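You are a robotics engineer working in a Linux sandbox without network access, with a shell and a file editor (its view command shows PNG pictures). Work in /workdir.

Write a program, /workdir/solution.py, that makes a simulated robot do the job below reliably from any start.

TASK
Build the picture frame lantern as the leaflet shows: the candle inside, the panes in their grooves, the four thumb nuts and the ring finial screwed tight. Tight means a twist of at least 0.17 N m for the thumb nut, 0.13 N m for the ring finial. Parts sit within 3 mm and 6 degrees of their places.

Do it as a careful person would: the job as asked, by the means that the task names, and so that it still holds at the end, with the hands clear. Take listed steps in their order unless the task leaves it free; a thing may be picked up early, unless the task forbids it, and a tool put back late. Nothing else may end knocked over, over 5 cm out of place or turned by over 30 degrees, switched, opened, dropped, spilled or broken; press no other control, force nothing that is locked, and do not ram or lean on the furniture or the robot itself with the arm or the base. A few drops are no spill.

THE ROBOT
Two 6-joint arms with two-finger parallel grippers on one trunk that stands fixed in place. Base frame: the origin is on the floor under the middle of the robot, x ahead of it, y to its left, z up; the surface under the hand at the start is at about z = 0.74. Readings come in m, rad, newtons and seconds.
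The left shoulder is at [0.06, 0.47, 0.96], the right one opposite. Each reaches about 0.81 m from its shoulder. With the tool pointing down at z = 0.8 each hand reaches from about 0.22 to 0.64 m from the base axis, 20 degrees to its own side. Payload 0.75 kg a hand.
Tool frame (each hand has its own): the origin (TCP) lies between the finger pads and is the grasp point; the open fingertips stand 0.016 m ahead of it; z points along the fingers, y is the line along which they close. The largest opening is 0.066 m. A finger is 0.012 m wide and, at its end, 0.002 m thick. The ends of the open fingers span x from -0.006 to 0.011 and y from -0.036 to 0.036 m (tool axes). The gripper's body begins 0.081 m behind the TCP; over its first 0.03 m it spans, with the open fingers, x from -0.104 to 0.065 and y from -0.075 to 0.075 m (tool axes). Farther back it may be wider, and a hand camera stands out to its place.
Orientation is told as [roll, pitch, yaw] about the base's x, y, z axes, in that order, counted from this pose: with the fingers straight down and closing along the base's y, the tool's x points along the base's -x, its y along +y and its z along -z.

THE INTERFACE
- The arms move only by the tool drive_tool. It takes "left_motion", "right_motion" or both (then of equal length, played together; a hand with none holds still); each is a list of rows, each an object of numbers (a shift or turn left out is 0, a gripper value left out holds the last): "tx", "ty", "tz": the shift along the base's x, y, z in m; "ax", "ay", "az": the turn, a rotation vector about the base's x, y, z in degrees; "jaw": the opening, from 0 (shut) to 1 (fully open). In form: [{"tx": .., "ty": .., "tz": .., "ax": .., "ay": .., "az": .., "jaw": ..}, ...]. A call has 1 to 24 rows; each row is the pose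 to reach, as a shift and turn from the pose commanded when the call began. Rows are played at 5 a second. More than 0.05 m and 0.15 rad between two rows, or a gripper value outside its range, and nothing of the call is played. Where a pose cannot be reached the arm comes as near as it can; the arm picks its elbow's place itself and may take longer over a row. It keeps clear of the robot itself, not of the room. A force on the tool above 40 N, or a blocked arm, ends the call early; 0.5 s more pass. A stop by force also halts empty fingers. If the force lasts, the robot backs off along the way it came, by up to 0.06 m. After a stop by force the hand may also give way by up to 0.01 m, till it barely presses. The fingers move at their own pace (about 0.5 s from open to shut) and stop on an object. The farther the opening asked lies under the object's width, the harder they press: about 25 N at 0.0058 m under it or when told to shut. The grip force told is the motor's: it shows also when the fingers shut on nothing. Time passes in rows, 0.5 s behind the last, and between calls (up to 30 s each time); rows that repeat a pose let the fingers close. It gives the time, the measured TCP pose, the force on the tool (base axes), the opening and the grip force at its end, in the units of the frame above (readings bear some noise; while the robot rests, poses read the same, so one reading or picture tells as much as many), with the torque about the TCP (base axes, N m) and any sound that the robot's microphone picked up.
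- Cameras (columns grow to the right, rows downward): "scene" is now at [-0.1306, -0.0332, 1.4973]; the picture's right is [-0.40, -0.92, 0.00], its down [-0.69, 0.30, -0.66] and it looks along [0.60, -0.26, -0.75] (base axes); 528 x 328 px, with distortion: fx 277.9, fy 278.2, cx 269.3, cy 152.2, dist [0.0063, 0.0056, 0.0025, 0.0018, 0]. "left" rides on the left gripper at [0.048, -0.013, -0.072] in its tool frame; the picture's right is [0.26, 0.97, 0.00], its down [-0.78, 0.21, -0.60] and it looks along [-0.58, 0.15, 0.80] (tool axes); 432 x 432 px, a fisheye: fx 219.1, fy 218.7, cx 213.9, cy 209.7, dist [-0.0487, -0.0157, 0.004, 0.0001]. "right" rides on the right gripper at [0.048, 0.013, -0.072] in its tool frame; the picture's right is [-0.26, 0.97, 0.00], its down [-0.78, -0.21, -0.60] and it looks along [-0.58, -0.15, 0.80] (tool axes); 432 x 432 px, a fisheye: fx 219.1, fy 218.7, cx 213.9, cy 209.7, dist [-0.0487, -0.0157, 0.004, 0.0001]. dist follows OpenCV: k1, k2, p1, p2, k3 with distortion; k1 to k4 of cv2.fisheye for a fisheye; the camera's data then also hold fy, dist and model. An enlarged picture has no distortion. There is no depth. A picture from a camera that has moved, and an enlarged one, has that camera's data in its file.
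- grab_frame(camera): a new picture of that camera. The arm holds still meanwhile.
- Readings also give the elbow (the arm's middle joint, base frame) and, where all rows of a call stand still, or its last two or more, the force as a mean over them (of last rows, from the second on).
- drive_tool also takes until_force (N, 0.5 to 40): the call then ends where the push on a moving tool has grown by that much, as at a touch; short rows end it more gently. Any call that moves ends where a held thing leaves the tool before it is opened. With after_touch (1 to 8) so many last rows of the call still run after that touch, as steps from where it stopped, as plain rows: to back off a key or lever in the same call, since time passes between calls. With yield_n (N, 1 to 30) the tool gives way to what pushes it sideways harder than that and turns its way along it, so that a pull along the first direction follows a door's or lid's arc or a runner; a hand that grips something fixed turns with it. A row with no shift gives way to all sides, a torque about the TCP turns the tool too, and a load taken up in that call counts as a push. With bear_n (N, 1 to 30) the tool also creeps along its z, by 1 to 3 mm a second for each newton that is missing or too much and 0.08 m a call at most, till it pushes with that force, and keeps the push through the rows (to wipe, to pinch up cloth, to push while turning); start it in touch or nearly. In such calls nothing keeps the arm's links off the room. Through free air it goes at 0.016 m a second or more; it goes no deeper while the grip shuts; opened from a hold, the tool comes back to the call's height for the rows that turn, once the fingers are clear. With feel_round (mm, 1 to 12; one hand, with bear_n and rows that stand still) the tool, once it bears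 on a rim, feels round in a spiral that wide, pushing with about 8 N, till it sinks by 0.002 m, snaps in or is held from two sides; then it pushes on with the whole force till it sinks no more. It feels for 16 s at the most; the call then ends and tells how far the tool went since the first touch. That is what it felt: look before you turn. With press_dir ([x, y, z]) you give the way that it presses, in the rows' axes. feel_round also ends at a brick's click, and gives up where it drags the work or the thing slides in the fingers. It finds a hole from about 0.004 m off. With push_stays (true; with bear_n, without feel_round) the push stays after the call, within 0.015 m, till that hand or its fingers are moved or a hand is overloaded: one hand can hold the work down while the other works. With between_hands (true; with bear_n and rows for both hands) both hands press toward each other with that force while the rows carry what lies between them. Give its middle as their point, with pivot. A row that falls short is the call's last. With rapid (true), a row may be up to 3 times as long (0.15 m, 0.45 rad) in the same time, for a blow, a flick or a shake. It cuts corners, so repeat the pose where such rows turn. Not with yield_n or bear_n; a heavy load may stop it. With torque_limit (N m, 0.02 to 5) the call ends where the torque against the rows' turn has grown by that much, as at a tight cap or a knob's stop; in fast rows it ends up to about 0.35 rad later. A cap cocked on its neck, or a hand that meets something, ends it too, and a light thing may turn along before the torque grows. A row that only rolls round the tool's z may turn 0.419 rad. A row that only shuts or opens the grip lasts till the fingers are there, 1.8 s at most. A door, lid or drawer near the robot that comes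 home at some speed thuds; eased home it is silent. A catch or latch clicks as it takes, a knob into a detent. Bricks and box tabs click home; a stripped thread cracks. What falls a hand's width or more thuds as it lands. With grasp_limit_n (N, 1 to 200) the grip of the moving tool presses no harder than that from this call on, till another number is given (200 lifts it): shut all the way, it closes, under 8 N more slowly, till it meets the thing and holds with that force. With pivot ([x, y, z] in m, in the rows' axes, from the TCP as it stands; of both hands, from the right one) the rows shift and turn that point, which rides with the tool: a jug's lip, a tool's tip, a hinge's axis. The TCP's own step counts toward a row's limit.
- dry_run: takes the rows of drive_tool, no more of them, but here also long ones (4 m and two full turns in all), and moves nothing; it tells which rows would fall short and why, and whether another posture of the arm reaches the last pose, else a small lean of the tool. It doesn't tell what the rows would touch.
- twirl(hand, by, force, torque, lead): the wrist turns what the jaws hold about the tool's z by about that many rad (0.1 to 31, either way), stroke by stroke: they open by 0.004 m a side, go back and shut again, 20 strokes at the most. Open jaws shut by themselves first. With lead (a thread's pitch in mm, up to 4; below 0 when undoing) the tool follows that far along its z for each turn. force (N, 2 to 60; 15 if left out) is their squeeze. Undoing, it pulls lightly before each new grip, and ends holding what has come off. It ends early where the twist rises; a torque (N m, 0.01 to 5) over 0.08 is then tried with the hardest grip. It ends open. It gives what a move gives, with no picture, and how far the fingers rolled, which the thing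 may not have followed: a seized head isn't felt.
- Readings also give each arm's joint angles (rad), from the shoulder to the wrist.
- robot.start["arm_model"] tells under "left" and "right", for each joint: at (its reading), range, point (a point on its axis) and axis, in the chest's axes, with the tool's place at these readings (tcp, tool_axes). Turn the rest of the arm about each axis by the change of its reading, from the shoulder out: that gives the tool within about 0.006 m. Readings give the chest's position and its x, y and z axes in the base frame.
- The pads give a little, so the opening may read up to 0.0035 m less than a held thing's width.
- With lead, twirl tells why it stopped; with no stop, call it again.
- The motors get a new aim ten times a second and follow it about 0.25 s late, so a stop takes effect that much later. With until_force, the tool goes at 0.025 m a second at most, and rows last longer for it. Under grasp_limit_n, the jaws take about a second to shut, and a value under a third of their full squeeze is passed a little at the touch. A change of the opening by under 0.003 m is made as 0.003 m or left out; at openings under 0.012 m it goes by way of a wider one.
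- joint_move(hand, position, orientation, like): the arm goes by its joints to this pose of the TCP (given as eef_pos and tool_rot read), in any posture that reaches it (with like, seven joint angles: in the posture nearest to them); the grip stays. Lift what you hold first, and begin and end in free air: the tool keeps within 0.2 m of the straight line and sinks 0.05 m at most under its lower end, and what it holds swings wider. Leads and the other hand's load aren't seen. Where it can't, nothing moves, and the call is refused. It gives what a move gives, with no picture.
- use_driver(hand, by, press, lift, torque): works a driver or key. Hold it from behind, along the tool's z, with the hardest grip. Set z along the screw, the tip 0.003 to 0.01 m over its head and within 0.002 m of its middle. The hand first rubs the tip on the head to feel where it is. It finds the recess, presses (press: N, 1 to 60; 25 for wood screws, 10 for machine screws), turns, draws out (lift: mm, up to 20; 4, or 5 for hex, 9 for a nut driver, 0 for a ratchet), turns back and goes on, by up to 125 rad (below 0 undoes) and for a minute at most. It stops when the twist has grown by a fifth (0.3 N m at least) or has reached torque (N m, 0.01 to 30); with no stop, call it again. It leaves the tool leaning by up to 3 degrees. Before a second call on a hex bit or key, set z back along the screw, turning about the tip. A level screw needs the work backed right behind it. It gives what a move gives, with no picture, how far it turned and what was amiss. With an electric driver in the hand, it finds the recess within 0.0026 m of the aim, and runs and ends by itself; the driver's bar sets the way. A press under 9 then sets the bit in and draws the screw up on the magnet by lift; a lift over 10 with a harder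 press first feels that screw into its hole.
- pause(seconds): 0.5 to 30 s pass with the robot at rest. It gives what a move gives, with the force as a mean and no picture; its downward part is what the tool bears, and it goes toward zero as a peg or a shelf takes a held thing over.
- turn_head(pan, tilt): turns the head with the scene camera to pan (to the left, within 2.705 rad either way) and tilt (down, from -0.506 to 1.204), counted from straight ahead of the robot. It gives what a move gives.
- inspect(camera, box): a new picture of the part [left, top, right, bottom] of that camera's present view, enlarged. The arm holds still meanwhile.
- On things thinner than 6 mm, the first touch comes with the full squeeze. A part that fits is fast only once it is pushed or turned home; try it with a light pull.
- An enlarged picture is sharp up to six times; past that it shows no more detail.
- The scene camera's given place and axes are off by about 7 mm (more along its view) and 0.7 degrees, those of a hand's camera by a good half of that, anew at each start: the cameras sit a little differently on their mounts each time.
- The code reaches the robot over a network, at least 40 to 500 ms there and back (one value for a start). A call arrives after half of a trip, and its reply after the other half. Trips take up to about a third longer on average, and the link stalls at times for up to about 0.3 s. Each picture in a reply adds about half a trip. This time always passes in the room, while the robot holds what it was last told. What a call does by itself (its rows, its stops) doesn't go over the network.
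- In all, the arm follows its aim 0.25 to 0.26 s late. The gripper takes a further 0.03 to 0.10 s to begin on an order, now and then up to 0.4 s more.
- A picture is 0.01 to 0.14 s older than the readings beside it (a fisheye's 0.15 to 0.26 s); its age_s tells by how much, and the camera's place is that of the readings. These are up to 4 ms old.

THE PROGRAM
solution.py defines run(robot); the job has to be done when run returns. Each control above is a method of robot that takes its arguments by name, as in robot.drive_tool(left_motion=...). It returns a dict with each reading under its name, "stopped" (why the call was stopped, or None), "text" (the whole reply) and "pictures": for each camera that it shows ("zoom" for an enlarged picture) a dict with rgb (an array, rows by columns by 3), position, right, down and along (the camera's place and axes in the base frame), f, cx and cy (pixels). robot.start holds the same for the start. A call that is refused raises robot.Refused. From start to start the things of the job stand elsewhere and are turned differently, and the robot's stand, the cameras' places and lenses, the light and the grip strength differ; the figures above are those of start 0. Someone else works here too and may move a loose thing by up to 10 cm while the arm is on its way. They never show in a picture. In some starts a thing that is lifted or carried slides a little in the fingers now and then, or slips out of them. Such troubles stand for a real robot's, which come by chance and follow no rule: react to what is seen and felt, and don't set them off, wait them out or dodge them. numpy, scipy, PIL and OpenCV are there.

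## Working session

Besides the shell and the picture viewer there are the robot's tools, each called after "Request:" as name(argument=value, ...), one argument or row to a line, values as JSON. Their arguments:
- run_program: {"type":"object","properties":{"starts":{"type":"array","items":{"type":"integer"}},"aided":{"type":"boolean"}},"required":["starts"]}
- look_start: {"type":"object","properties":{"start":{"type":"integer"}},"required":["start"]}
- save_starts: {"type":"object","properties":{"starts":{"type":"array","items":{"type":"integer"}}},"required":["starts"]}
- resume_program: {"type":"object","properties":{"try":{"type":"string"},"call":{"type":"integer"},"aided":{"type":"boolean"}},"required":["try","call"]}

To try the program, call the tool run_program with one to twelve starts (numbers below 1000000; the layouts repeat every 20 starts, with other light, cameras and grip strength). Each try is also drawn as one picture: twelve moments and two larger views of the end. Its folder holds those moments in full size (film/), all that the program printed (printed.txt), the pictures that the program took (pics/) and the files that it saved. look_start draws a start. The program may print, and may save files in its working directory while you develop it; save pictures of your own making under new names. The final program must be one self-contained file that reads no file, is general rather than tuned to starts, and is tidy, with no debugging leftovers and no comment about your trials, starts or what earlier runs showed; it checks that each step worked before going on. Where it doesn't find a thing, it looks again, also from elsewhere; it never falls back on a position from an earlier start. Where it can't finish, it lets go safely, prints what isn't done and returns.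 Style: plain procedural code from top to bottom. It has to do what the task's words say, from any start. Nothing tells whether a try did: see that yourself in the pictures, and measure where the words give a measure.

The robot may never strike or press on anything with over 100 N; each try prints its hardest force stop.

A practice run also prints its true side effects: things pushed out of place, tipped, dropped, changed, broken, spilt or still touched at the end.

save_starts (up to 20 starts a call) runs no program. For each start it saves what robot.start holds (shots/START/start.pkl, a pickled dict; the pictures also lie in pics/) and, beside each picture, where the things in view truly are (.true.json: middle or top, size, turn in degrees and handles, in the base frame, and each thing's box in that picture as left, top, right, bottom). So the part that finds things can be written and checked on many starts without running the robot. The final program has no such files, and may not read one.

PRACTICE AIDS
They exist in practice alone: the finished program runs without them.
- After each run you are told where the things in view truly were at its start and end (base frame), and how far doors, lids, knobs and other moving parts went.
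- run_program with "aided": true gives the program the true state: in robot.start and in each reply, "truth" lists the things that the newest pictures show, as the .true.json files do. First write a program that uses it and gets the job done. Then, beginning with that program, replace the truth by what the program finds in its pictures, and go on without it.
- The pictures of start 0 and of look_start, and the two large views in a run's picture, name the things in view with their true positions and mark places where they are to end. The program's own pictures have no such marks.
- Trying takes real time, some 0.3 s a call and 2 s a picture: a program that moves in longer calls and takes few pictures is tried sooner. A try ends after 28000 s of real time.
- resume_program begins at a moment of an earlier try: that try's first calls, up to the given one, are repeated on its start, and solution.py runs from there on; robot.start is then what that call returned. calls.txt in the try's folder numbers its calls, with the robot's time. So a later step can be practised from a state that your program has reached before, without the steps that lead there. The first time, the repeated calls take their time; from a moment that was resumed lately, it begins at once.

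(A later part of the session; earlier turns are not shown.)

```bash
cd /workdir; cat src/00_head.py src/10_shapes.py src/20_vision.py
```

```text
"""Builds the picture frame lantern.

The cutting mat's printed grid is the reference for all measuring: it gives the true pose of a
camera from one picture, and with that each arm is calibrated. Parts are found and measured by
fitting their edges to pictures. Lengths are in m and poses are 4 x 4 matrices in the world frame,
which is the robot's base frame levelled on the mat. Part shapes are written in mm.
"""
from types import SimpleNamespace

import cv2
import numpy as np
from scipy import ndimage
from scipy.spatial import ConvexHull
from scipy.spatial.transform import Rotation

MM = 0.001
DEG = np.pi / 180
X, Y, Z = np.eye(3)
S = SimpleNamespace()  # everything that is learnt during a run


class Trouble(Exception):
    """A step did not work."""


# ---------------------------------------------------------------- poses

def frame(rotation=np.eye(3), position=(0, 0, 0)):
    pose = np.eye(4)
    pose[:3, :3] = rotation
    pose[:3, 3] = position
    return pose


def turn(vector):
    return Rotation.from_rotvec(vector).as_matrix()


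def shift(x=0.0, y=0.0, z=0.0):
    return frame(position=(x, y, z))


def spin(angle, axis=Z):
    return frame(turn(angle * axis))


def inverse(pose):
    return frame(pose[:3, :3].T, -pose[:3, :3].T @ pose[:3, 3])


def apply(pose, points):
    return np.asarray(points) @ pose[:3, :3].T + pose[:3, 3]


def nudge(pose, step):
    """Shifts a pose by step[:3] and turns it about its own origin by step[3:]."""
    return frame(turn(step[3:]) @ pose[:3, :3], pose[:3, 3] + step[:3])


def gap(goal, pose):
    """The step that nudges pose to goal."""
    rotation = Rotation.from_matrix(goal[:3, :3] @ pose[:3, :3].T)
    return np.r_[goal[:3, 3] - pose[:3, 3], rotation.as_rotvec()]


def norm(vectors):
    return np.linalg.norm(vectors, axis=-1)


def unit(vectors):
    return vectors / np.maximum(norm(vectors), 1e-12)[..., None]


def wrap(value, period):
    return (value + period / 2) % period - period / 2


def heading(pose):
    return np.arctan2(pose[1, 0], pose[0, 0])


def tilt(pose):
    return np.arccos(np.clip(pose[2, 2], -1, 1))


def spread(lateral, height, lean, yaw):
    """Standard deviations of a pose, given in mm and degrees."""
    return np.array([lateral * MM, lateral * MM, height * MM, lean * DEG, lean * DEG, yaw * DEG])


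# ---------------------------------------------------------------- shapes
# A shape is a list of edge samples and of convex solids. A sample is a row of point, tangent and
# radius: with a radius it stands for the outline of a round body about that tangent.

def stroke(a, b, radius=0.0, spacing=3.0):
    a, b = np.array(a, float), np.array(b, float)
    count = int(np.clip(norm(b - a) / spacing, 1, 14))
    along = (np.arange(count)[:, None] + 0.5) / count
    rows = np.c_[a + (b - a) * along, np.tile(unit(b - a), (count, 1)), np.full(count, radius)]
    return [rows, rows * [1, 1, 1, 1, 1, 1, -1]] if radius else [rows]


def outline(corners):
    return [rows for a, b in zip(corners, np.roll(corners, -1, 0)) for rows in stroke(a, b)]


def oblong(width, depth, z, at=(0, 0)):
    signs = [(-1, -1), (1, -1), (1, 1), (-1, 1)]
    return np.array([[at[0] + sx * width / 2, at[1] + sy * depth / 2, z] for sx, sy in signs])


def circle(diameter, z, at=(0, 0)):
    angle = np.linspace(0, 2 * np.pi, int(np.clip(diameter * 1.6, 12, 48)), endpoint=False)
    cos, sin, zero = np.cos(angle), np.sin(angle), 0 * angle
    return [np.c_[at[0] + diameter / 2 * cos, at[1] + diameter / 2 * sin, zero + z, -sin, cos, zero, zero]]


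def block(low, high):
    """Edges and solid between two outlines."""
    sides = [rows for a, b in zip(low, high) for rows in stroke(a, b)]
    return outline(low) + outline(high) + sides + [ConvexHull(np.r_[low, high])]


def barrel(diameter, low, high, at=(0, 0)):
    rims = circle(diameter, low, at) + circle(diameter, high, at)
    return stroke((*at, low), (*at, high), diameter / 2, 2.0) + [ConvexHull(np.concatenate(rims)[:, :3])]


def drum(diameter, low, high, at=(0, 0)):
    return barrel(diameter, low, high, at) + circle(diameter, low, at) + circle(diameter, high, at)


def slab(width, depth, low, high, at=(0, 0)):
    return [ConvexHull(np.r_[oblong(width, depth, low, at), oblong(width, depth, high, at)])]


def ball(centre, radius, tangents):
    rows = [[*centre, *tangent, side * radius] for tangent in tangents for side in (1, -1)]
    return [np.array(rows), ConvexHull(centre + radius * unit(np.r_[np.eye(3), -np.eye(3), CUBE]))]


def shape(pieces):
    edges = np.concatenate([piece for piece in pieces if isinstance(piece, np.ndarray)] + [np.zeros((0, 7))])
    hulls = [piece for piece in pieces if isinstance(piece, ConvexHull)]
    corners = np.concatenate([hull.points for hull in hulls]) * MM
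    inner = [(hull.points[::len(hull.points) // 7 | 1] + hull.points.mean(0)) / 2 * MM for hull in hulls]
    low, high = corners.min(0), corners.max(0)
    outward = unit(np.cross(edges[:, 3:6], np.random.default_rng(0).normal(size=(len(edges), 3))))
    return SimpleNamespace(
        edges=edges * [MM, MM, MM, 1, 1, 1, MM], skin=np.r_[corners, (edges[:, :3] + edges[:, 6:] * outward) * MM],
        corners=corners, inner=np.concatenate(inner),
        hulls=[hull.points * MM for hull in hulls],
        solids=[np.unique(hull.equations.round(6), axis=0) * [1, 1, 1, MM] for hull in hulls],
        middle=(low + high) / 2, radius=norm(corners - (low + high) / 2).max(), height=high[2])


def joined(parts):
    """One shape of several parts, in the frame of the first."""
    pieces = []
    for part in parts:
        pose, form = inverse(parts[0].pose) @ part.pose, part.kind.form
        edges = form.edges
        pieces += [np.c_[apply(pose, edges[:, :3]) / MM, edges[:, 3:6] @ pose[:3, :3].T, edges[:, 6:] / MM]]
        pieces += [ConvexHull(apply(pose, hull) / MM) for hull in form.hulls]
    return shape(pieces)


# ---------------------------------------------------------------- the kit

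CUBE = np.r_[oblong(2, 2, -1), oblong(2, 2, 1)]
RODS = oblong(100, 100, 0)[:, :2]


def base_shape():
    pieces = block(oblong(136, 136, 0), oblong(136, 136, 18)) + circle(37.5, 18)
    for at in RODS:
        pieces += outline(oblong(21.2, 21.2, 18, at)) + barrel(5.8, 19, 131, at) + barrel(6, 134, 144, at)
    return shape(pieces)


def ring_shape():
    tangents = unit(np.array([X, Y, Z, X + Y, X - Y]))
    return shape([piece for angle in np.arange(0.5, 16) * np.pi / 8
                  for piece in ball(apply(spin(angle), [24.4, 0, 4.85]), 4.85, tangents)])


def post_shape():
    quarter = np.array([[2.2, -9.85, 0], [9.85, -9.85, 0], [9.85, -2.2, 0], [6, -2.2, 0], [6, 2.2, 0]])
    foot = np.concatenate([apply(spin(k * np.pi / 2), quarter) for k in range(4)])
    pieces = outline(foot + 116 * Z) + circle(7, 116) + slab(19.7, 19.7, 0, 116)
    for k, corner in enumerate(foot):
        pieces += stroke(corner, corner + 116 * Z) if k % 5 < 3 else []
        pieces += stroke(corner, foot[k + 1]) if k % 5 < 2 else []
    return shape(pieces)


def pane_shape():
    """The frame without its lower bar, which a holder hides."""
    pieces = slab(86.6, 2.8, 99.6, 108)
    for side in (1, -1):
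        pieces += slab(8.4, 2.8, 0, 108, (39.1 * side, 0)) + outline(oblong(8.4, 2.8, 0, (39.1 * side, 0)))
        for x, low, high in ((43.3, 0, 108), (34.9, 22, 99.6)):
            rim = np.insert([[-x, low], [-x, high], [x, high], [x, low]], 1, 1.4 * side, 1)
            pieces += [rows for a, b in zip(rim, rim[1:]) for rows in stroke(a, b)]
    return shape(pieces)


def crown_shape():
    pieces = [piece for width in (128, 68) for z in (0, 8) for piece in outline(oblong(width, width, z))]
    for side in (49, -49):
        pieces += slab(30, 128, 0, 8, (side, 0)) + slab(128, 30, 0, 8, (0, side))
    return shape(pieces + [piece for at in RODS for piece in circle(7.4, 8, at)])


def roof_shape():
    levels = [oblong(80, 80, 7), oblong(80, 80, 11), oblong(28, 28, 35), oblong(28, 28, 49)]
    pieces = [piece for low, high in zip(levels, levels[1:]) for piece in block(low, high)]
    return shape(pieces + barrel(6, 50, 69) + slab(66, 66, 0, 7))


def finial_shape():
    pieces = barrel(18, 0, 12) + circle(18, 0.7) + circle(18, 12)
    for angle in np.arange(24) * np.pi / 12:
        pieces += ball(29.2 * Z + apply(spin(angle, Y), 14.4 * X), 2.4, [apply(spin(angle, Y), Z)])
    return shape(pieces)


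def kind(name, form, count, period, colour, width=0, hold=(0, 0, 0), heights=(0,)):
    """period: the turn after which it looks the same, 0 if it is round. It is held at hold, across its y,
    where it is width wide. heights: how high the things are that it may stand on."""
    return SimpleNamespace(name=name, form=form, count=count, period=period * DEG, colour=colour, width=width * MM,
                           hold=np.array(hold) * MM, heights=np.array(heights) * MM,
                           leeway=np.clip(0.12 * hold[2], 0.9, 2) * MM)


BASE = kind("base", base_shape(), 1, 90, "pale")
CROWN = kind("crown plate", crown_shape(), 1, 90, "pale", 30, (0, 49, 6.5), (12, 0))
ROOF = kind("roof", roof_shape(), 1, 90, "dark", 28, (0, 0, 42))
POST = kind("post", post_shape(), 4, 90, "dark", 20, (0, 0, 62))
PANE = kind("pane", pane_shape(), 4, 180, "brass", 3, (0, 0, 100))
RING = kind("beaded ring", ring_shape(), 1, 22.5, "pale", 57, (0, 0, 6.5), (10, 0))
CANDLE = kind("candle", shape(drum(28, 0, 59)), 1, 0, "pale", 28, (0, 0, 40))
HOOD = kind("hood", shape(drum(46, 0, 8) + circle(9.4, 12)), 1, 0, "pale", 46, (0, 0, 6.5))
CUP = kind("candle cup", shape(drum(36, 0, 26) + circle(31.5, 26)), 1, 0, "brass", 36, (0, 0, 14))
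FINIAL = kind("ring finial", finial_shape(), 1, 180, "brass", 18, (0, 0, 7.5))
NUT = kind("thumb nut", shape(barrel(22, 0, 13) + circle(22, 0.7) + circle(22, 13)), 4, 0, "brass", 22, (0, 0, 7.5))
KINDS = [BASE, CROWN, ROOF, POST, PANE, RING, CANDLE, HOOD, CUP, FINIAL, NUT]

FINGER = shape(block(oblong(7, 2, 16, (0, 1)), oblong(62, 24, -55, (0, 12))) + slab(44, 26, -81, -55, (0, 13)))
PALM = shape(block(oblong(54, 150, -115), oblong(54, 150, -81)) + block(oblong(40, 60, -110, (46, 0)), oblong(40, 60, -66, (46, 0)))
             + block(oblong(169, 64, -150, (-19.5, 0)), oblong(169, 64, -85, (-19.5, 0))) + slab(80, 80, -260, -115))

# ---------------------------------------------------------------- pictures

GRID = 0.02


def make_view(picture):
    left, _, right = np.linalg.svd(np.stack([picture["right"], picture["down"], picture["along"]], 1))
    pose = frame(left @ right, picture["position"])
    return SimpleNamespace(
        rgb=np.asarray(picture["rgb"], np.float32), pose=pose, told=pose, slopes=None, seen=None,
        focal=np.array([picture["f"], picture.get("fy", picture["f"])]),
        centre=np.array([picture["cx"], picture["cy"]]),
        fisheye=picture["dist"] if picture.get("model") == "fisheye" else None)


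def project(view, points):
    local = (np.asarray(points) - view.pose[:3, 3]) @ view.pose[:3, :3]
    if view.fisheye is None:
        scale = 1 / np.maximum(local[..., 2], 1e-4)
    else:
        off_axis = norm(local[..., :2]) + 1e-12
        angle = np.arctan2(off_axis, local[..., 2])
        scale = angle * np.polyval([*view.fisheye[::-1], 1], angle ** 2) / off_axis
    return view.centre + view.focal * local[..., :2] * scale[..., None]


def rays(view, pixels):
    """Directions of the pixels of an undistorted picture, in the camera's axes."""
    flat = (pixels - view.centre) / view.focal
    return unit(np.concatenate([flat, np.ones_like(flat[..., :1])], -1))


def in_picture(view, pixels, border=4):
    return ((pixels > border) & (pixels < np.array(view.rgb.shape[1::-1]) - 1 - border)).all(-1)


def pick_pixels(image, pixels):
    flat = pixels.reshape(-1, 2).astype(np.float32)
    padded = np.r_[flat, np.zeros((256 - len(flat) % 256, 2), np.float32)].reshape(-1, 256, 2)
    values = cv2.remap(image, padded, None, cv2.INTER_LINEAR, borderMode=cv2.BORDER_REPLICATE)
    return values.reshape(-1, *image.shape[2:])[:len(flat)].reshape(pixels.shape[:-1] + image.shape[2:])


def is_blue(rgb):
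    return (rgb[..., 2] > 1.12 * rgb[..., 0] + 5) & (rgb[..., 2] > 60)


def grid_points(view, blur=1.3):
    """Points on the mat's lines: their rays, and the normals of the planes that hold the lines."""
    light = np.log(view.rgb @ np.float32([0.6, 0.4, 0]) + 10)
    gx, gy, xx, xy, yy = (ndimage.gaussian_filter(light, blur, order=order)
                          for order in ((0, 1), (1, 0), (0, 2), (1, 1), (2, 0)))
    mean, half = (xx + yy) / 2, np.hypot((xx - yy) / 2, xy)
    angle = 0.5 * np.arctan2(2 * xy, xx - yy) + np.pi / 2
    across = np.stack([np.cos(angle), np.sin(angle)], -1)
    crest = across * ((gx * across[..., 0] + gy * across[..., 1]) / np.maximum(half - mean, 1e-9))[..., None]
    smooth = cv2.GaussianBlur(view.rgb, (0, 0), 1.0)
    level = np.exp(ndimage.gaussian_filter(light, 3))
    grain = np.percentile(np.r_[(half * level)[is_blue(smooth)], 0], 25) / level
    ridge = (half - mean > np.maximum(0.012 / blur ** 2, 9 * grain)) & (abs(mean + half) < 0.35 * (half - mean))
    ridge &= (abs(crest) < 0.5).all(-1)
    pixels, across = np.argwhere(ridge)[:, ::-1] + crest[ridge], across[ridge]
    one, other = (pick_pixels(smooth, pixels + across * side * 3.5 * blur) for side in (1, -1))
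    keep = is_blue(one) & is_blue(other) & in_picture(view, pixels)
    keep &= abs(np.log((one[:, 0] + 10) / (other[:, 0] + 10))) < 0.15
    pixels, across = pixels[keep], across[keep]
    sight = rays(view, pixels)
    return sight, unit(np.cross(sight, rays(view, pixels + across[:, ::-1] * [1, -1])))


def lock_on_grid(sight, planes, pose):
    """A first camera pose in the grid's frame, from the lines' directions and their spacing."""
    rotation, position = pose[:3, :3], pose[:3, 3].copy()
    for scale in (0.2, 0.15, 0.1, 0.06, 0.04, 0.03, 0.03):
        normals = planes @ rotation.T
        line = np.eye(3)[abs(normals[:, :2]).argmin(1)]
        miss, slope = (normals * line).sum(1), np.cross(normals, line)
        weighted = slope.T / (1 + (miss / scale) ** 2) ** 2
        rotation = turn(-np.linalg.solve(weighted @ slope + 1e-3 * np.eye(3), weighted @ miss)) @ rotation
    down = sight @ rotation.T
    heights = position[2] + np.arange(-0.03, 0.03, 0.0005)
    runs = [(down[:, axis] / -down[:, 2])[line[:, axis] == 0] for axis in (0, 1)]
    waves = np.stack([np.exp(2j * np.pi / GRID * np.outer(heights, run[::2])).sum(1) for run in runs], 1)
    best = abs(waves).sum(1).argmax()
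    position[:2] += wrap(-np.angle(waves[best]) * GRID / (2 * np.pi) - position[:2], GRID)
    position[2] = heights[best]
    return frame(rotation, position)


def fit_grid(sight, planes, focal, guess, rough):
    """The camera pose that the mat's grid gives, the one nearest to guess, or None."""
    start = inverse(S.grid) @ guess
    steep = (sight @ start[:3, :3].T)[:, 2] < -0.25
    sight, planes = sight[steep], planes[steep]
    if len(sight) < 300:
        return None
    pose = lock_on_grid(sight, planes, start) if rough else start
    lie = abs(planes @ pose[:3, :3].T)[:, :2]
    straight = lie.min(1) < 0.12
    sight, axis = sight[straight], lie.argmax(1)[straight]
    rows = np.arange(len(axis))
    if min(axis.sum(), len(axis) - axis.sum()) < 100:
        return None
    for scale in (12, 8, 6, 4, 3, 2, 1.5, 1, 1, 1):
        down = sight @ pose[:3, :3].T
        reach = down * (pose[2, 3] / -down[:, 2])[:, None]
        place = (pose[:3, 3] + reach)[rows, axis]
        line = np.round(place / GRID).astype(int)
        miss = place - line * GRID - S.misprint[axis, line % 200]
        slope = np.eye(3)[axis]
        slope[:, 2] = -down[rows, axis] / down[:, 2]
        noise = np.hypot(0.5 * norm(reach) * norm(slope) / focal, 0.15 * MM)
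        slope = np.c_[slope, np.cross(reach, slope)]
        weighted = slope.T / (1 + (miss / noise / scale) ** 2) ** 2 / noise ** 2
        certainty = weighted @ slope + np.eye(6)
        pose = nudge(pose, -np.linalg.solve(certainty, weighted @ miss))
        pose[:2, 3] = start[:2, 3] + wrap(pose[:2, 3] - start[:2, 3], GRID)
    good = abs(miss) < 2 * noise
    if good.mean() < 0.7:
        return None
    axes = np.kron(np.eye(2), S.grid[:3, :3])
    return SimpleNamespace(pose=S.grid @ pose, certainty=axes @ certainty @ axes.T / 10,
                           axis=axis[good], line=line[good] % 200, miss=miss[good])


def edge_slopes(view):
    """The picture without the mat's lines, and its colour gradients."""
    if view.slopes is None:
        width = 2 * int(1.0 * MM * view.focal[0] / (view.pose[2, 3] - S.grid[2, 3]) + 2) + 1
        opened = cv2.morphologyEx(view.rgb, cv2.MORPH_OPEN, np.ones((width, width), np.uint8))
        printed = is_blue(opened) & (view.rgb[..., 2] > 0.97 * view.rgb[..., 0])
        view.plain = cv2.GaussianBlur(np.where(printed[..., None], opened, view.rgb), (0, 0), 0.8)
        view.slopes = [cv2.Scharr(view.plain, -1, *order, scale=1 / 32) for order in ((1, 0), (0, 1))]
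    return view.slopes


def blocked(points, eye, form, pose, margin):
    """Which of the points a shape, grown by margin, hides from the eye."""
    hidden = np.zeros(len(points), bool)
    eye, points = apply(inverse(pose), eye), apply(inverse(pose), points)
    near = np.flatnonzero(norm(np.cross(unit(points - eye), form.middle - eye)) < form.radius + 2 * abs(margin))
    for planes in form.solids if len(near) else []:
        at_eye = planes[:, :3] @ eye + planes[:, 3] - margin
        at_point = points[near] @ planes[:, :3].T + planes[:, 3] - margin
        crossing = at_eye / np.where(abs(at_eye - at_point) < 1e-12, 1e-12, at_eye - at_point)
        enter = np.where(at_eye > 0, np.where(at_point < 0, crossing, 2), 0).max(1)
        leave = np.where((at_eye <= 0) & (at_point > 0), crossing, 1).min(1)
        hidden[near] |= enter < leave
    return hidden


def visible_edges(view, form, pose, others):
    """The edge samples in sight: their indices, points and the directions across them."""
    eye = view.pose[:3, 3]
    points, tangents = apply(pose, form.edges[:, :3]), form.edges[:, 3:6] @ pose[:3, :3].T
    sideways = np.cross(tangents, unit(points - eye))
    across, radius = unit(sideways), form.edges[:, 6:]
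    sine = radius / norm(np.cross(points - eye, tangents))[:, None].clip(1e-6)
    sine = sine.clip(-1, 1)
    points = points + radius * (across * np.sqrt(1 - sine ** 2) + np.cross(tangents, across) * sine)
    seen = (norm(sideways) > 0.2) & in_picture(view, project(view, points))
    seen &= ~blocked(points, eye, form, pose, -0.15 * MM)
    for other, place, margin in others:
        seen[seen] = ~blocked(points[seen], eye, other, place, margin)
    return np.flatnonzero(seen), points[seen], across[seen]


def edge_peaks(view, points, across, reach, count=6):
    """The picture's strongest edges across each sample: their offsets, strengths and a pixel's size."""
    pixels = project(view, points)
    normal = (project(view, points + 1e-4 * across) - pixels) / 1e-4
    tangent = unit(project(view, points + 1e-4 * np.cross(across, unit(points - view.pose[:3, 3]))) - pixels)
    square = tangent[:, ::-1] * [1, -1]
    pixel = 1 / abs((normal * square).sum(1))
    step = max(0.5 * np.median(pixel), reach / 150)
    offsets = np.arange(-int(reach / step) - 4, int(reach / step) + 5) * step
    spots = pixels[:, None] + normal[:, None] * offsets[:, None]
    gx, gy = (pick_pixels(slope, spots) for slope in edge_slopes(view))
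    crosswise, lengthwise = (norm(gx * way[:, None, :1] + gy * way[:, None, 1:]) for way in (square, tangent))
    before, middle, after = crosswise[:, :-2], crosswise[:, 1:-1], crosswise[:, 2:]
    contrast = (crosswise - lengthwise).clip(0) / (pick_pixels(view.plain, spots).mean(-1) + 40)
    strength = np.where((middle > before) & (middle >= after), contrast[:, 1:-1], 0)
    strength *= in_picture(view, spots[:, 1:-1], 2)
    exact = offsets[1:-1] + step * (after - before) / (2 * (2 * middle - before - after)).clip(1e-6)
    best = np.argsort(-strength, 1)[:, :count]
    strength = np.take_along_axis(strength, best, 1)
    found = np.where(strength > 0, np.take_along_axis(exact, best, 1), 1.0)
    return found, strength ** 2 / (strength ** 2 + 0.04 ** 2), pixel


def match_edges(slope, found, strength, pixel, certainty, centre, starts, widths):
    """Improves many trial steps at once; gives the best step and how well each sample matches."""
    steps = starts
    for width in widths:
        scale = np.hypot(width, 0.7 * pixel)
        miss = found - (steps @ slope.T)[..., None]
        match = strength * np.exp(-0.5 * (miss / scale[:, None]) ** 2)
        miss = np.take_along_axis(miss, match.argmax(-1)[..., None], -1)[..., 0]
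        match = match.max(-1)
        score = match.sum(1) - ((steps - centre) @ certainty * (steps - centre)).sum(1)
        keep = np.argsort(-score)[:max(1, min(len(steps) // 2, 60))]
        steps, miss, match = steps[keep], miss[keep], match[keep]
        weighted = slope.T * (match / scale ** 2 / 4)[:, None]
        total = weighted @ slope + certainty
        pull = weighted @ miss[..., None] + ((centre - steps) @ certainty)[..., None]
        steps = steps + np.linalg.solve(total, pull)[..., 0]
    return steps[0], match[0]


def fit_shape(views, form, guess, doubt, about=None):
    """Fits a shape's edges to pictures. views: pairs of a view and what may hide the shape in it.

    doubt: the standard deviations of guess, in the frame about or else at the shape's middle.
    The result holds the pose and the share of the edges that were matched, also for each view.
    """
    about = shift(*apply(guess, form.middle)) if about is None else about
    axes, offset = np.kron(np.eye(2), about[:3, :3]), inverse(about) @ guess
    pose, certainty = about, axes @ np.diag(1 / doubt ** 2) @ axes.T
    chance = np.random.default_rng(0)
    lever = norm(apply(offset, form.corners)).max()
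    wide = max(doubt[:3].max(), doubt[3:].max() * lever / 2, 0.5 * MM)
    for search, reach in ((True, 3 * wide), (wide > 2 * MM, 2.5 * MM), (False, 1.2 * MM)):
        parts, owner = [], []
        for number, (view, others) in enumerate(views):
            _, points, across = visible_edges(view, form, pose @ offset, others)
            if len(points):
                slope = np.c_[across, np.cross(points - pose[:3, 3], across)]
                parts.append((slope, *edge_peaks(view, points, across, reach)))
                owner += [number] * len(points)
        if len(owner) < 12:
            return SimpleNamespace(pose=guess, share=0.0, shares=np.zeros(len(views)))
        starts, widths = np.zeros((1, 6)), np.array([4, 3, 2, 1.5, 1, 1]) * 0.1 * MM
        if search:
            size = 1.0 if reach > 2.5 * MM else 0.8 * MM / wide
            starts = np.r_[starts, chance.normal(size=(500 if wide > MM else 100, 6)) * doubt * size @ axes.T]
            widths = np.geomspace(max(0.4 * wide * size, 0.4 * MM), 0.2 * MM, 9)
        step, match = match_edges(*map(np.concatenate, zip(*parts)), certainty, gap(about, pose), starts, widths)
        pose = nudge(pose, step)
    shares = np.bincount(owner, match, len(views)) / np.bincount(owner, minlength=len(views)).clip(8)
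    return SimpleNamespace(pose=pose @ offset, share=match.mean(), shares=shares)
```

```bash
cd /workdir; cat src/30_arm.py src/40_looks.py
```

```text
# ---------------------------------------------------------------- arms

JOINTS = [0, 1, 3, 4, 5, 6]
OPEN = 0.066
FINGERS_DOWN = frame(np.diag([-1.0, 1.0, -1.0]))
SLACK = np.array([5.5, 11.5, 7.0, 2.5, 1.5, 5.0]) * 1e-3  # how far friction lets each joint trail its aim
SOFTNESS = np.array([0, 38, 30, 95, 30, 0]) * 1e-3  # how far the hand's weight bends each joint, for each m of lever
ENCODER_NOISE = 0.5e-3
CALIBRATION_DOUBT = np.r_[[0.04] * 6, [4 * MM] * 3, [0.008] * 3, [0.02] * 3, [0.01] * 3]


def make_arm(name, start):
    model, chest = start["arm_model"][name], np.array(start["chest position"])
    left, _, right = np.linalg.svd(np.array(model["tool_axes"]).T)
    arm = SimpleNamespace(
        name=name, at=np.array(model["at"])[JOINTS], limits=np.array(model["range"])[JOINTS],
        pivots=np.array(model["point"])[JOINTS] + chest, axes=unit(np.array(model["axis"])[JOINTS]),
        end=frame(left @ right, np.array(model["tcp"]) + chest),
        calibration=np.zeros(18), sightings=[], correction=np.zeros(6), sag=np.zeros(6),
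        drags=[0.05], held=None, grip=None, lens=make_view(start["pictures"][name]))
    read_arm(arm, start)
    arm.aim = arm.joints.copy()
    arm.mount = inverse(forward(arm, arm.joints)[0]) @ arm.lens.told
    return arm


def read_arm(arm, reply):
    told = frame(Rotation.from_euler("xyz", reply[arm.name + "_tool_rot"]).as_matrix(), reply[arm.name + "_eef_pos"])
    arm.joints = np.array(reply[arm.name + "_joint angles"])[JOINTS]
    pose, slope = forward(arm, arm.joints)
    scale = np.array([5, 5, 5, 1, 1, 1.0])
    slope, miss = slope * scale[:, None], gap(told @ FINGERS_DOWN, pose) * scale
    arm.joints += np.linalg.solve(slope.T @ slope + np.eye(6), slope.T @ miss)
    arm.opening, arm.squeeze = reply[arm.name + "_grip_width"], reply[arm.name + "_finger_force"]
    arm.force, arm.torque = np.array(reply[arm.name + "_ft_force"]), np.array(reply[arm.name + "_moment"])


def forward(arm, joints):
    """The tool's pose at these joint angles, and its slope with respect to them."""
    rotations = turn(arm.axes * (joints - arm.at)[:, None])
    pose, pivots, axes = np.eye(4), [], []
    for rotation, pivot, axis in zip(rotations, arm.pivots, arm.axes):
        pivots.append(apply(pose, pivot))
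        axes.append(pose[:3, :3] @ axis)
        pose = pose @ frame(rotation, pivot - rotation @ pivot)
    pose = pose @ arm.end
    return pose, np.c_[np.cross(axes, pose[:3, 3] - pivots), axes].T


def stand(arm):
    return nudge(np.eye(4), arm.calibration[12:])


def zeros(arm):
    return arm.calibration[:6] + arm.correction


def tool_pose(arm, joints=None):
    """Where the tool truly is."""
    return stand(arm) @ forward(arm, (arm.joints if joints is None else joints) + zeros(arm))[0]


def camera_mount(arm):
    return nudge(arm.mount, arm.calibration[6:12])


def solve_joints(arm, goal, joints):
    """The joint readings at which the tool is truly at goal, or None."""
    goal, joints = inverse(stand(arm)) @ goal, joints + zeros(arm)
    for _ in range(40):
        pose, slope = forward(arm, joints)
        miss = gap(goal, pose)
        if norm(miss) < 1e-6:
            joints = joints - zeros(arm)
            inside = (joints > arm.limits[:, 0] + 0.05) & (joints < arm.limits[:, 1] - 0.05)
            return joints if inside.all() and joints[2] > 0.3 else None
        step = np.linalg.solve(slope.T @ slope + 1e-6 * np.eye(6), slope.T @ miss)
        joints = joints + step * min(1, 0.4 / abs(step).max())
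    return None


def camera_slopes(arm, joints):
    """The camera's pose and its slopes with respect to the joints and to the calibration."""
    tool, by_joints = forward(arm, joints + arm.calibration[:6])
    camera = stand(arm) @ tool @ camera_mount(arm)
    by_joints[:3] += np.cross(by_joints[3:].T, apply(tool, camera_mount(arm)[:3, 3]) - tool[:3, 3]).T
    by_stand = np.eye(6)
    by_stand[:3, 3:] = np.cross(np.eye(3), camera[:3, 3]).T
    return camera, by_joints, np.c_[by_joints, np.kron(np.eye(2), tool[:3, :3]), by_stand]


def calibrate(arm):
    """Fits the joints' zeros, the camera's mount and the arm's stand to all camera poses seen so far."""
    for _ in range(3):
        total = np.diag(CALIBRATION_DOUBT ** -2)
        pull = -total @ arm.calibration
        for joints, seen in arm.sightings:
            camera, by_joints, slope = camera_slopes(arm, joints)
            weight = np.linalg.inv(np.linalg.inv(seen.certainty) + by_joints @ by_joints.T * ENCODER_NOISE ** 2)
            miss = gap(seen.pose, camera)
            weight /= 1 + miss @ weight @ miss / 30
            total += slope.T @ weight @ slope
            pull += slope.T @ weight @ miss
        arm.calibration += np.linalg.solve(total, pull)


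def command(name, **arguments):
    reply = getattr(S.robot, name)(**arguments)
    for arm in S.arms:
        if arm.name + "_eef_pos" in reply:
            read_arm(arm, reply)
            if arm.held is not None:
                arm.held.pose = tool_pose(arm) @ inverse(arm.grip)
    return reply


def drive(arm, aims, jaw=None, **options):
    """Plays joint aims as the rows of one call; tells whether all of them were played."""
    start = forward(arm, arm.aim)[0]
    rows = []
    for aim in aims:
        step = gap(forward(arm, aim)[0], start)
        rows.append(dict(zip(("tx", "ty", "tz", "ax", "ay", "az"), map(float, np.r_[step[:3], step[3:] / DEG]))))
        if jaw is not None:
            rows[-1]["jaw"] = float(np.clip(jaw / OPEN, 0, 1))
    reply = command("drive_tool", **{arm.name + "_motion": rows}, **options)
    done = not reply["stopped"] and "out of reach" not in reply["text"]
    arm.aim = aims[-1].copy() if done else arm.joints.copy()
    return done


def take_over(arm):
    """Rows count from the commanded pose. A move to a stated pose, the present one, makes that known."""
    pose, arm.aim = forward(arm, arm.joints)[0], arm.joints.copy()
    orientation = Rotation.from_matrix((pose @ FINGERS_DOWN)[:3, :3]).as_euler("xyz")
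    reply = command("joint_move", hand=arm.name, position=pose[:3, 3].tolist(), orientation=orientation.tolist(),
            like=np.insert(arm.joints, 2, 0).tolist())
    note("take_over", (arm.aim - arm.joints) * 1000, [l for l in reply["text"].split("\n") if not l.startswith(("left", "right", "chest", "head"))])


def reach(arm, goal):
    """The joint readings for a tool pose in the arm's usual posture, or None."""
    wrist = apply(goal, -0.2 * Z) - arm.pivots[1]
    if norm(wrist) > 0.62:
        return None
    bearing = np.arctan2(wrist[1], wrist[0])
    seed = np.array([bearing, 0.4, 1.3, 0, 1.4, 0])
    miss = gap(goal, tool_pose(arm, seed))
    seed[5] = np.clip(miss[3:] @ forward(arm, seed)[1][3:, 5], -2.9, 2.9)
    return solve_joints(arm, goal, seed)


def straight(arm, goal):
    """The joint path on which the tool goes straight to goal."""
    path = [arm.joints]
    start = tool_pose(arm, path[0])
    step = gap(goal, start)
    count = int(max(norm(step[:3]) / 0.01, norm(step[3:]) / 0.1)) + 1
    for number in range(1, count + 1):
        path.append(solve_joints(arm, nudge(start, step * number / count), path[-1]))
        if path[-1] is None:
            raise Trouble("a pose is out of reach")
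    return path[1:]


def aim_for(arm, joints, ways=0):
    """The aim that brings the joints to these angles against gravity, and against friction if they come these ways."""
    pose, slope = forward(arm, joints)
    levers = slope[2] + np.cross(slope[3:].T, -0.1 * pose[:3, 2])[:, 2]
    return joints + arm.sag + SOFTNESS * levers + SLACK * ways


def follow(arm, path, jaw=None, pace=1.0, **options):
    """Moves along a joint path, easing out. Each joint is led by what its friction holds it back."""
    corners = np.array([arm.joints, *path])
    fine = np.concatenate([np.linspace(a, b, int(abs(b - a).max() / 0.05) + 1, endpoint=False)
                           for a, b in zip(corners, corners[1:])] + [corners[-1:]])
    poses = [forward(arm, joints)[0] for joints in fine]
    steps = np.array([gap(b, a) for a, b in zip(poses, poses[1:])])
    time = np.r_[0, np.cumsum(np.maximum(norm(steps[:, :3]) / 0.03 / pace, norm(steps[:, 3:]) / 0.1) + 1e-9)]
    ticks = time[-1] * (1 - np.linspace(1, 0, int(1.4 * time[-1]) + 3) ** 1.4)
    rows = np.array([np.interp(ticks, time, column) for column in fine.T]).T
    aims, lead, ways = [], arm.aim - corners[0], np.zeros(6)
    for before, joints in zip(rows, rows[1:]):
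        ways = np.where(abs(joints - before) > 2e-4, np.sign(joints - before), ways)
        aims.append(np.where(ways == 0, joints + lead, aim_for(arm, joints, ways)))
    aims += [aims[-1]] * 2
    for first in range(0, len(aims), 24):
        if not drive(arm, aims[first:first + 24], jaw, **options):
            return False
    return True


def learn_sag(arm, ways):
    """Learns where the joints rest about their aim, after a free move in these directions."""
    surprise = abs(ways) * (arm.aim - aim_for(arm, arm.joints, ways))
    arm.sag += surprise - np.clip(0.4 * surprise, -4e-3, 4e-3)
    _sag(arm, ways)


def move(arm, path, jaw=None, pace=1.0):
    """Follows a path through free air."""
    before = ([arm.joints] + list(path))[-2]
    if not follow(arm, path, jaw, pace):
        raise Trouble(f"the {arm.name} arm was stopped on its way")
    learn_sag(arm, np.sign(path[-1] - before) * (abs(path[-1] - before) > 0.004))


# ---------------------------------------------------------------- the scene camera

TABLE = 0.74


def box_around(view, points, least=0):
    """The part of a picture that holds the points, at least so many pixels wide."""
    pixels, size = project(view, points), np.array(view.rgb.shape[1::-1])
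    half = np.maximum((np.ptp(pixels, axis=0) / size).max() * size, least * size / size[0]) / 2
    half = np.minimum(half, size / 2 - 2)
    middle = np.clip((pixels.min(0) + pixels.max(0)) / 2, half + 1, size - half - 1)
    return [int(value) for value in np.r_[middle - half, middle + half]]


def enlarge(camera, box):
    return make_view(command("inspect", camera=camera, box=box)["pictures"]["zoom"])


def mat_corners(view, height, spacing):
    """The corners of the largest blue patch on the table, or None."""
    x, y = np.meshgrid(np.arange(0.1, 0.9, spacing), np.arange(-0.9, 0.9, spacing))
    points = np.stack([x, y, np.full(x.shape, height)], -1)
    pixels = project(view, points)
    blue = is_blue(pick_pixels(cv2.GaussianBlur(view.rgb, (0, 0), 1.0), pixels)) & in_picture(view, pixels)
    patches = ndimage.label(ndimage.binary_opening(ndimage.binary_closing(blue, iterations=2), iterations=2))[0]
    sizes = np.bincount(patches.ravel())[1:]
    if sizes.max(initial=0) * spacing ** 2 < 0.03:
        return None
    corners = cv2.boxPoints(cv2.minAreaRect(points[patches == sizes.argmax() + 1][:, :2].astype(np.float32)))
    return np.c_[corners, np.full(4, height)]


def panorama():
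    """One sharp scene picture of the mat and what stands on it, put together from enlarged ones."""
    size, zoom = np.array(S.scene.rgb.shape[1::-1]), 1100 / S.scene.focal[0]
    rim = S.mat + 0.02 * unit(S.mat - S.mat.mean(0))
    spots = np.linspace(np.linspace(rim[0], rim[1], 30), np.linspace(rim[3], rim[2], 30), 30).reshape(-1, 3)
    pixels = np.clip(project(S.scene, np.r_[spots, spots + 0.15 * Z]), 4, size - 5)
    low, high, middle = pixels.min(0), pixels.max(0), pixels.mean(0)
    view = SimpleNamespace(**{**vars(S.scene), "focal": S.scene.focal * zoom, "centre": (S.scene.centre - low) * zoom})
    view.rgb = np.zeros((*((high - low) * zoom).astype(int)[::-1], 3), np.float32)
    half = size / zoom / 2
    cells = ((pixels - low) / (high - low + 1e-6) * np.ceil((high - low) / half / 2)).astype(int) @ [1, 100]
    groups = [pixels[cells == cell] for cell in np.unique(cells)]
    for group in sorted(groups, key=lambda group: norm(group.mean(0) - middle)):
        at = np.clip(middle, group.max(0) - half, group.min(0) + half)
        tile = enlarge("scene", [int(value) for value in np.r_[at - half - 3, at + half + 4]])
        scale = view.focal / tile.focal
        warp = np.c_[np.diag(scale), view.centre - scale * tile.centre]
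        rgb, cover = (cv2.warpAffine(image, warp, view.rgb.shape[1::-1], flags=cv2.INTER_CUBIC)
                      for image in (tile.rgb, np.pad(np.ones(np.array(tile.rgb.shape[:2]) - 4), 2)))
        both, fresh = (cover > 0.5) & (view.rgb[..., 2] > 0), (cover > 0.5) & (view.rgb[..., 2] == 0)
        gain = np.median(view.rgb[both] / rgb[both].clip(1), 0) if both.any() else 1
        view.rgb[fresh] = (gain * rgb[fresh]).clip(1)
    return view


def find_mat():
    """Turns the head to the mat and sets up the world frame on its grid; gives a picture of it."""
    for pan in (0.0, -0.6, 0.6):
        command("turn_head", pan=pan, tilt=0.95)
        S.scene = make_view(command("grab_frame", camera="scene")["pictures"]["scene"])
        S.mat = mat_corners(S.scene, TABLE, 4 * MM)
        if S.mat is None:
            continue
        way = S.mat.mean(0) + 0.05 * Z - S.scene.pose[:3, 3]
        command("turn_head", pan=float(np.arctan2(way[1], way[0])), tilt=float(np.arctan2(-way[2], norm(way[:2]))))
        S.scene = make_view(command("grab_frame", camera="scene")["pictures"]["scene"])
        view = panorama()
        if level_on_grid(view):
            return view
    raise Trouble("the mat is not in sight")


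def level_on_grid(view):
    sight, planes = grid_points(view, 1.0)
    lines = np.cross(planes @ view.pose[:3, :3].T, Z)
    S.grid = shift(z=TABLE) @ spin(np.angle(np.exp(4j * np.arctan2(lines[:, 1], lines[:, 0])).sum()) / 4)
    seen = fit_grid(sight, planes, view.focal[0], view.told, True)
    if seen is None:
        return False
    centre = S.mat.mean(0)
    told = view.told @ inverse(seen.pose)
    level = shift(*apply(told, centre)) @ spin(heading(told)) @ shift(*-centre)
    S.grid, S.scene.pose = level @ S.grid, level @ seen.pose
    view.pose = S.scene.pose
    S.mat = mat_corners(view, S.grid[2, 3], 2 * MM)
    return S.mat is not None


# ---------------------------------------------------------------- finding parts

def silhouette(view, form, pose):
    mask = np.zeros(view.rgb.shape[:2], np.uint8)
    for hull in form.hulls:
        cv2.fillConvexPoly(mask, cv2.convexHull(project(view, apply(pose, hull)).round().astype(np.int32)), 1)
    return mask > 0


def colour_masks(view):
    """Where dark, brass and pale parts may be."""
    rgb = view.plain
    blue = is_blue(rgb)
    mat = np.median(rgb[blue], 0)
    dark = rgb.max(-1) < 0.5 * mat[2]
    brass = rgb[..., 2] / mat[2] < 0.6 * rgb[..., 1] / mat[1]
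    return {"dark": dark & ~brass, "brass": brass, "pale": ~blue & ~ndimage.binary_erosion(dark, iterations=3)}


def edge_maps(view):
    """For eight directions, how surely an edge runs across it close to each pixel."""
    gx, gy = edge_slopes(view)
    angles = np.arange(8) * np.pi / 8
    sizes = [norm(gx * np.float32(np.cos(angle)) + gy * np.float32(np.sin(angle))) for angle in angles]
    contrast = (np.array(sizes) - np.roll(sizes, 4, 0)).clip(0) / (view.plain.mean(-1) + 40)
    return ndimage.gaussian_filter(contrast ** 2 / (contrast ** 2 + 0.04 ** 2), (0, 0.7, 0.7))


def nearest_pixels(view, points):
    pixels = project(view, points).round().astype(int)
    return pixels[..., 1].clip(0, view.rgb.shape[0] - 1), pixels[..., 0].clip(0, view.rgb.shape[1] - 1)


def edge_score(view, maps, form, pose, shifts):
    """How well a shape's edges meet the picture's, for each of some small shifts."""
    _, points, across = visible_edges(view, form, pose, [])
    if len(points) < 12:
        return np.zeros(len(shifts))
    points, across = points[::len(points) // 100 + 1], across[::len(points) // 100 + 1]
    along = project(view, points + MM * np.cross(across, unit(points - view.pose[:3, 3]))) - project(view, points)
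    direction = np.round(np.arctan2(along[:, 0], -along[:, 1]) * 8 / np.pi).astype(int) % 8
    return maps[(direction, *nearest_pixels(view, points + shifts[:, None]))].mean(1)


def candidates(view, maps, coloured, part_kind, rest, spots):
    """Likely poses of a part that lies as in rest, as pairs of score and pose."""
    form, found = part_kind.form, []
    period = part_kind.period if tilt(rest) < 0.1 else 2 * np.pi
    inner = np.random.default_rng(0).permutation(form.inner)[:32]
    allowed, fill = ndimage.binary_dilation(coloured, iterations=2), ndimage.gaussian_filter(coloured * 1.0, 0.8)
    for yaw in np.arange(0, period + 1e-6, 3.5 * MM / form.radius):
        pose, places, misses = spin(yaw) @ rest, spots, np.zeros(len(spots), int)
        for number, point in enumerate(apply(pose, inner[:14])):
            misses = misses + ~allowed[nearest_pixels(view, places + point)]
            places, misses = places[misses <= number // 5], misses[misses <= number // 5]
        cells = np.floor(places[:, 0] / 0.1) * 100 + np.floor(places[:, 1] / 0.1)
        for cell in np.unique(cells):
            group = places[cells == cell]
            scores = edge_score(view, maps, form, shift(*group.mean(0)) @ pose, group - group.mean(0))
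            scores *= fill[nearest_pixels(view, group[:, None] + apply(pose, inner))].mean(1)
            scores *= silhouette(view, form, shift(*group.mean(0)) @ pose).sum() ** 0.5
            for apart in (4 * MM, 15 * MM, 0):
                best = group[scores.argmax()]
                found.append((scores.max(), shift(*best) @ pose))
                scores = scores * (norm(group - best) > apart)
    return found


def search(view, part_kind, rests, known):
    """Looks for parts of a kind all over the mat, apart from the known ones; gives the best fit or None."""
    if not hasattr(view, "maps"):
        view.maps, view.masks = edge_maps(view), colour_masks(view)
    taken = np.zeros(view.rgb.shape[:2], bool)
    for part in known:
        taken |= silhouette(view, part.kind.form, part.pose)
    coloured = view.masks[part_kind.colour] | taken
    maps = view.maps * ~ndimage.binary_dilation(taken, iterations=1)
    low, high = S.mat.min(0), S.mat.max(0)
    x, y = np.meshgrid(np.arange(low[0], high[0], 2 * MM), np.arange(low[1], high[1], 2 * MM))
    spots = np.c_[x.ravel(), y.ravel(), np.full(x.size, S.grid[2, 3])]
    found = [pair for rest in rests for pair in candidates(view, maps, coloured, part_kind, rest, spots)]
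    guesses = []
    for _, pose in sorted(found, key=lambda pair: -pair[0]):
        if len(guesses) < 7 and all(norm(gap(pose, other)[:3]) > 4 * MM for other in guesses):
            guesses.append(pose)
    others = [(part.kind.form, part.pose, 1.5 * MM) for part in known]
    fits = [fit_shape([(view, others)], part_kind.form, pose, spread(2.5, 0.3, 0.6, 3)) for pose in guesses]
    for fit in fits:
        own = silhouette(view, part_kind.form, fit.pose)
        fit.share *= np.sqrt((coloured & own & ~taken).sum() / max((own & ~taken).sum(), 0.7 * own.sum(), 1))
        fit.area = own.sum()
    return max((fit for fit in fits if fit.share > 0.3), key=lambda fit: fit.share * fit.area ** 0.5, default=None)


def survey(view):
    """Finds all the parts of the kit."""
    S.parts = []
    for part_kind in KINDS:
        for _ in range(part_kind.count):
            fit = search(view, part_kind, [shift(z=height) for height in part_kind.heights], S.parts)
            if fit is None:
                raise Trouble(f"a {part_kind.name} is not in sight")
            note("found", part_kind.name, fit.share, fit.pose[:3, 3] * 1000, heading(fit.pose) / DEG)
            S.parts.append(SimpleNamespace(kind=part_kind, pose=fit.pose, built=part_kind is BASE))


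# ---------------------------------------------------------------- the hand cameras

GRID_BOX = [110, 25, 320, 235]


def hand_shapes(tool, opening, margin):
    fingers = [tool @ spin(angle) @ shift(y=opening / 2) for angle in (0, np.pi)]
    return [(FINGER, pose, margin) for pose in fingers] + [(PALM, tool, margin)]


def in_the_way(parts, own=None):
    """What may hide some parts from the scene camera, or from the camera of the arm own."""
    others = [(other.kind.form, other.pose, 0.5 * MM) for other in S.parts if all(other is not p for p in parts)]
    for arm in S.arms:
        shapes = hand_shapes(tool_pose(arm), arm.opening, 1.0 * MM if arm is own else 3 * MM)
        others += shapes[:2] if arm is own else shapes
    return others


def hand_view(arm, box):
    view = enlarge(arm.name, box)
    view.pose = tool_pose(arm) @ camera_mount(arm)
    return view


def close_up(arm, points):
    """An enlarged picture of the points, from the arm's camera or, with no arm, from the scene camera."""
    if arm is None:
        view = enlarge("scene", box_around(S.scene, points, 88))
        view.pose = S.scene.pose
        return view
    arm.lens.pose = tool_pose(arm) @ camera_mount(arm)
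    ahead = unit(points - arm.lens.pose[:3, 3]) @ arm.lens.pose[:3, 2] > 0.62
    return hand_view(arm, box_around(arm.lens, points[ahead], 72) if ahead.any() else GRID_BOX)


def read_grid(view, rough=False):
    points = grid_points(view)
    return fit_grid(*points, view.focal[0], view.pose, rough) or fit_grid(*points, view.focal[0], view.pose, True)


def look(arm):
    """Corrects the joint readings by a picture of the grid; gives the picture."""
    view = hand_view(arm, GRID_BOX)
    seen = read_grid(view)
    if seen is not None:
        camera, slope, _ = camera_slopes(arm, arm.joints)
        weighted = slope.T @ seen.certainty
        total = weighted @ slope + np.eye(6) / (3 * ENCODER_NOISE) ** 2
        correction = np.linalg.solve(total, weighted @ gap(seen.pose, camera))
        note("look", correction * 1000, len(seen.miss), seen.miss.std() * 1000)
        if abs(correction).max() < 0.02:
            arm.correction = correction
            view.pose = tool_pose(arm) @ camera_mount(arm)
            view.seen = seen
    return view


def learn_from(arm, seen):
    arm.sightings.append((arm.joints.copy(), seen))
    calibrate(arm)
    arm.correction = np.zeros(6)
    for axis in (0, 1):
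        lines, misses = seen.line[seen.axis == axis], seen.miss[seen.axis == axis]
        S.misprint[axis] += 0.4 * np.bincount(lines, misses, 200) / (np.bincount(lines, minlength=200) + 60)


def grid_cell(view):
    """The grid repeats: this gives the shift of the camera, by whole cells, at which the parts fit its picture."""
    cells = np.array([[x, y, 0] for x in range(-2, 3) for y in range(-2, 3)]) @ S.grid[:3, :3].T * GRID
    near = np.array([[x, y, 0] for x in (-1, 0, 1) for y in (-1, 0, 1)]) * 0.7 * MM
    maps, votes = edge_maps(view), np.zeros(len(cells))
    for part in S.parts:
        scores = edge_score(view, maps, part.kind.form, part.pose, (near - cells[:, None]).reshape(-1, 3))
        votes += scores.reshape(len(cells), -1).max(1) ** 2
    second, first = np.sort(votes)[-2:]
    note("cell", cells[votes.argmax()], first, second)
    return cells[votes.argmax()] if first > 1.3 * second else None


def park(arm):
    """Takes the hand to its own side, out of the scene camera's view of the mat."""
    move(arm, [reach(arm, shift(0.32, arm.pivots[0][1], 1.05) @ FINGERS_DOWN)])


def calibrate_arm(arm):
    """Looks at the mat from many poses."""
    middle, side = S.mat.mean(0), np.sign(arm.pivots[0][1])
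    across = np.clip(side * np.array([0.08, 0.2, 0.32]), S.mat[:, 1].min() + 0.1, S.mat[:, 1].max() - 0.1)
    stops = [(1, 0, 0, 0), (0, 60, -20, -20), (2, 130, 25, -10), (1, 90, 0, 25), (0, 20, -10, -30), (2, -40, -25, 15),
             (1, -120, 25, -15), (0, -80, -25, -5), (2, -10, 5, -30), (1, 30, 20, 10), (0, -30, -15, -15)]
    for place, yaw, roll, pitch in stops:
        lean = frame(turn(np.array([-side * roll, pitch, 0]) * DEG) @ turn(yaw * DEG * Z))
        joints = reach(arm, shift(middle[0], across[place], middle[2]) @ lean @ shift(z=0.25) @ FINGERS_DOWN)
        if joints is None:
            continue
        move(arm, [joints])
        view = hand_view(arm, GRID_BOX)
        seen = read_grid(view, True)
        if seen is None:
            continue
        view.pose = seen.pose
        cell = grid_cell(view)
        if cell is not None:
            seen.pose = shift(*cell) @ seen.pose
            note("cal", gap(seen.pose, camera_slopes(arm, arm.joints)[0]) * 1000, len(seen.miss))
            learn_from(arm, seen)
    note("calibration", arm.name, arm.calibration * 1000)
    if len(arm.sightings) < 5:
        raise Trouble(f"the {arm.name} camera does not make out the mat")
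```

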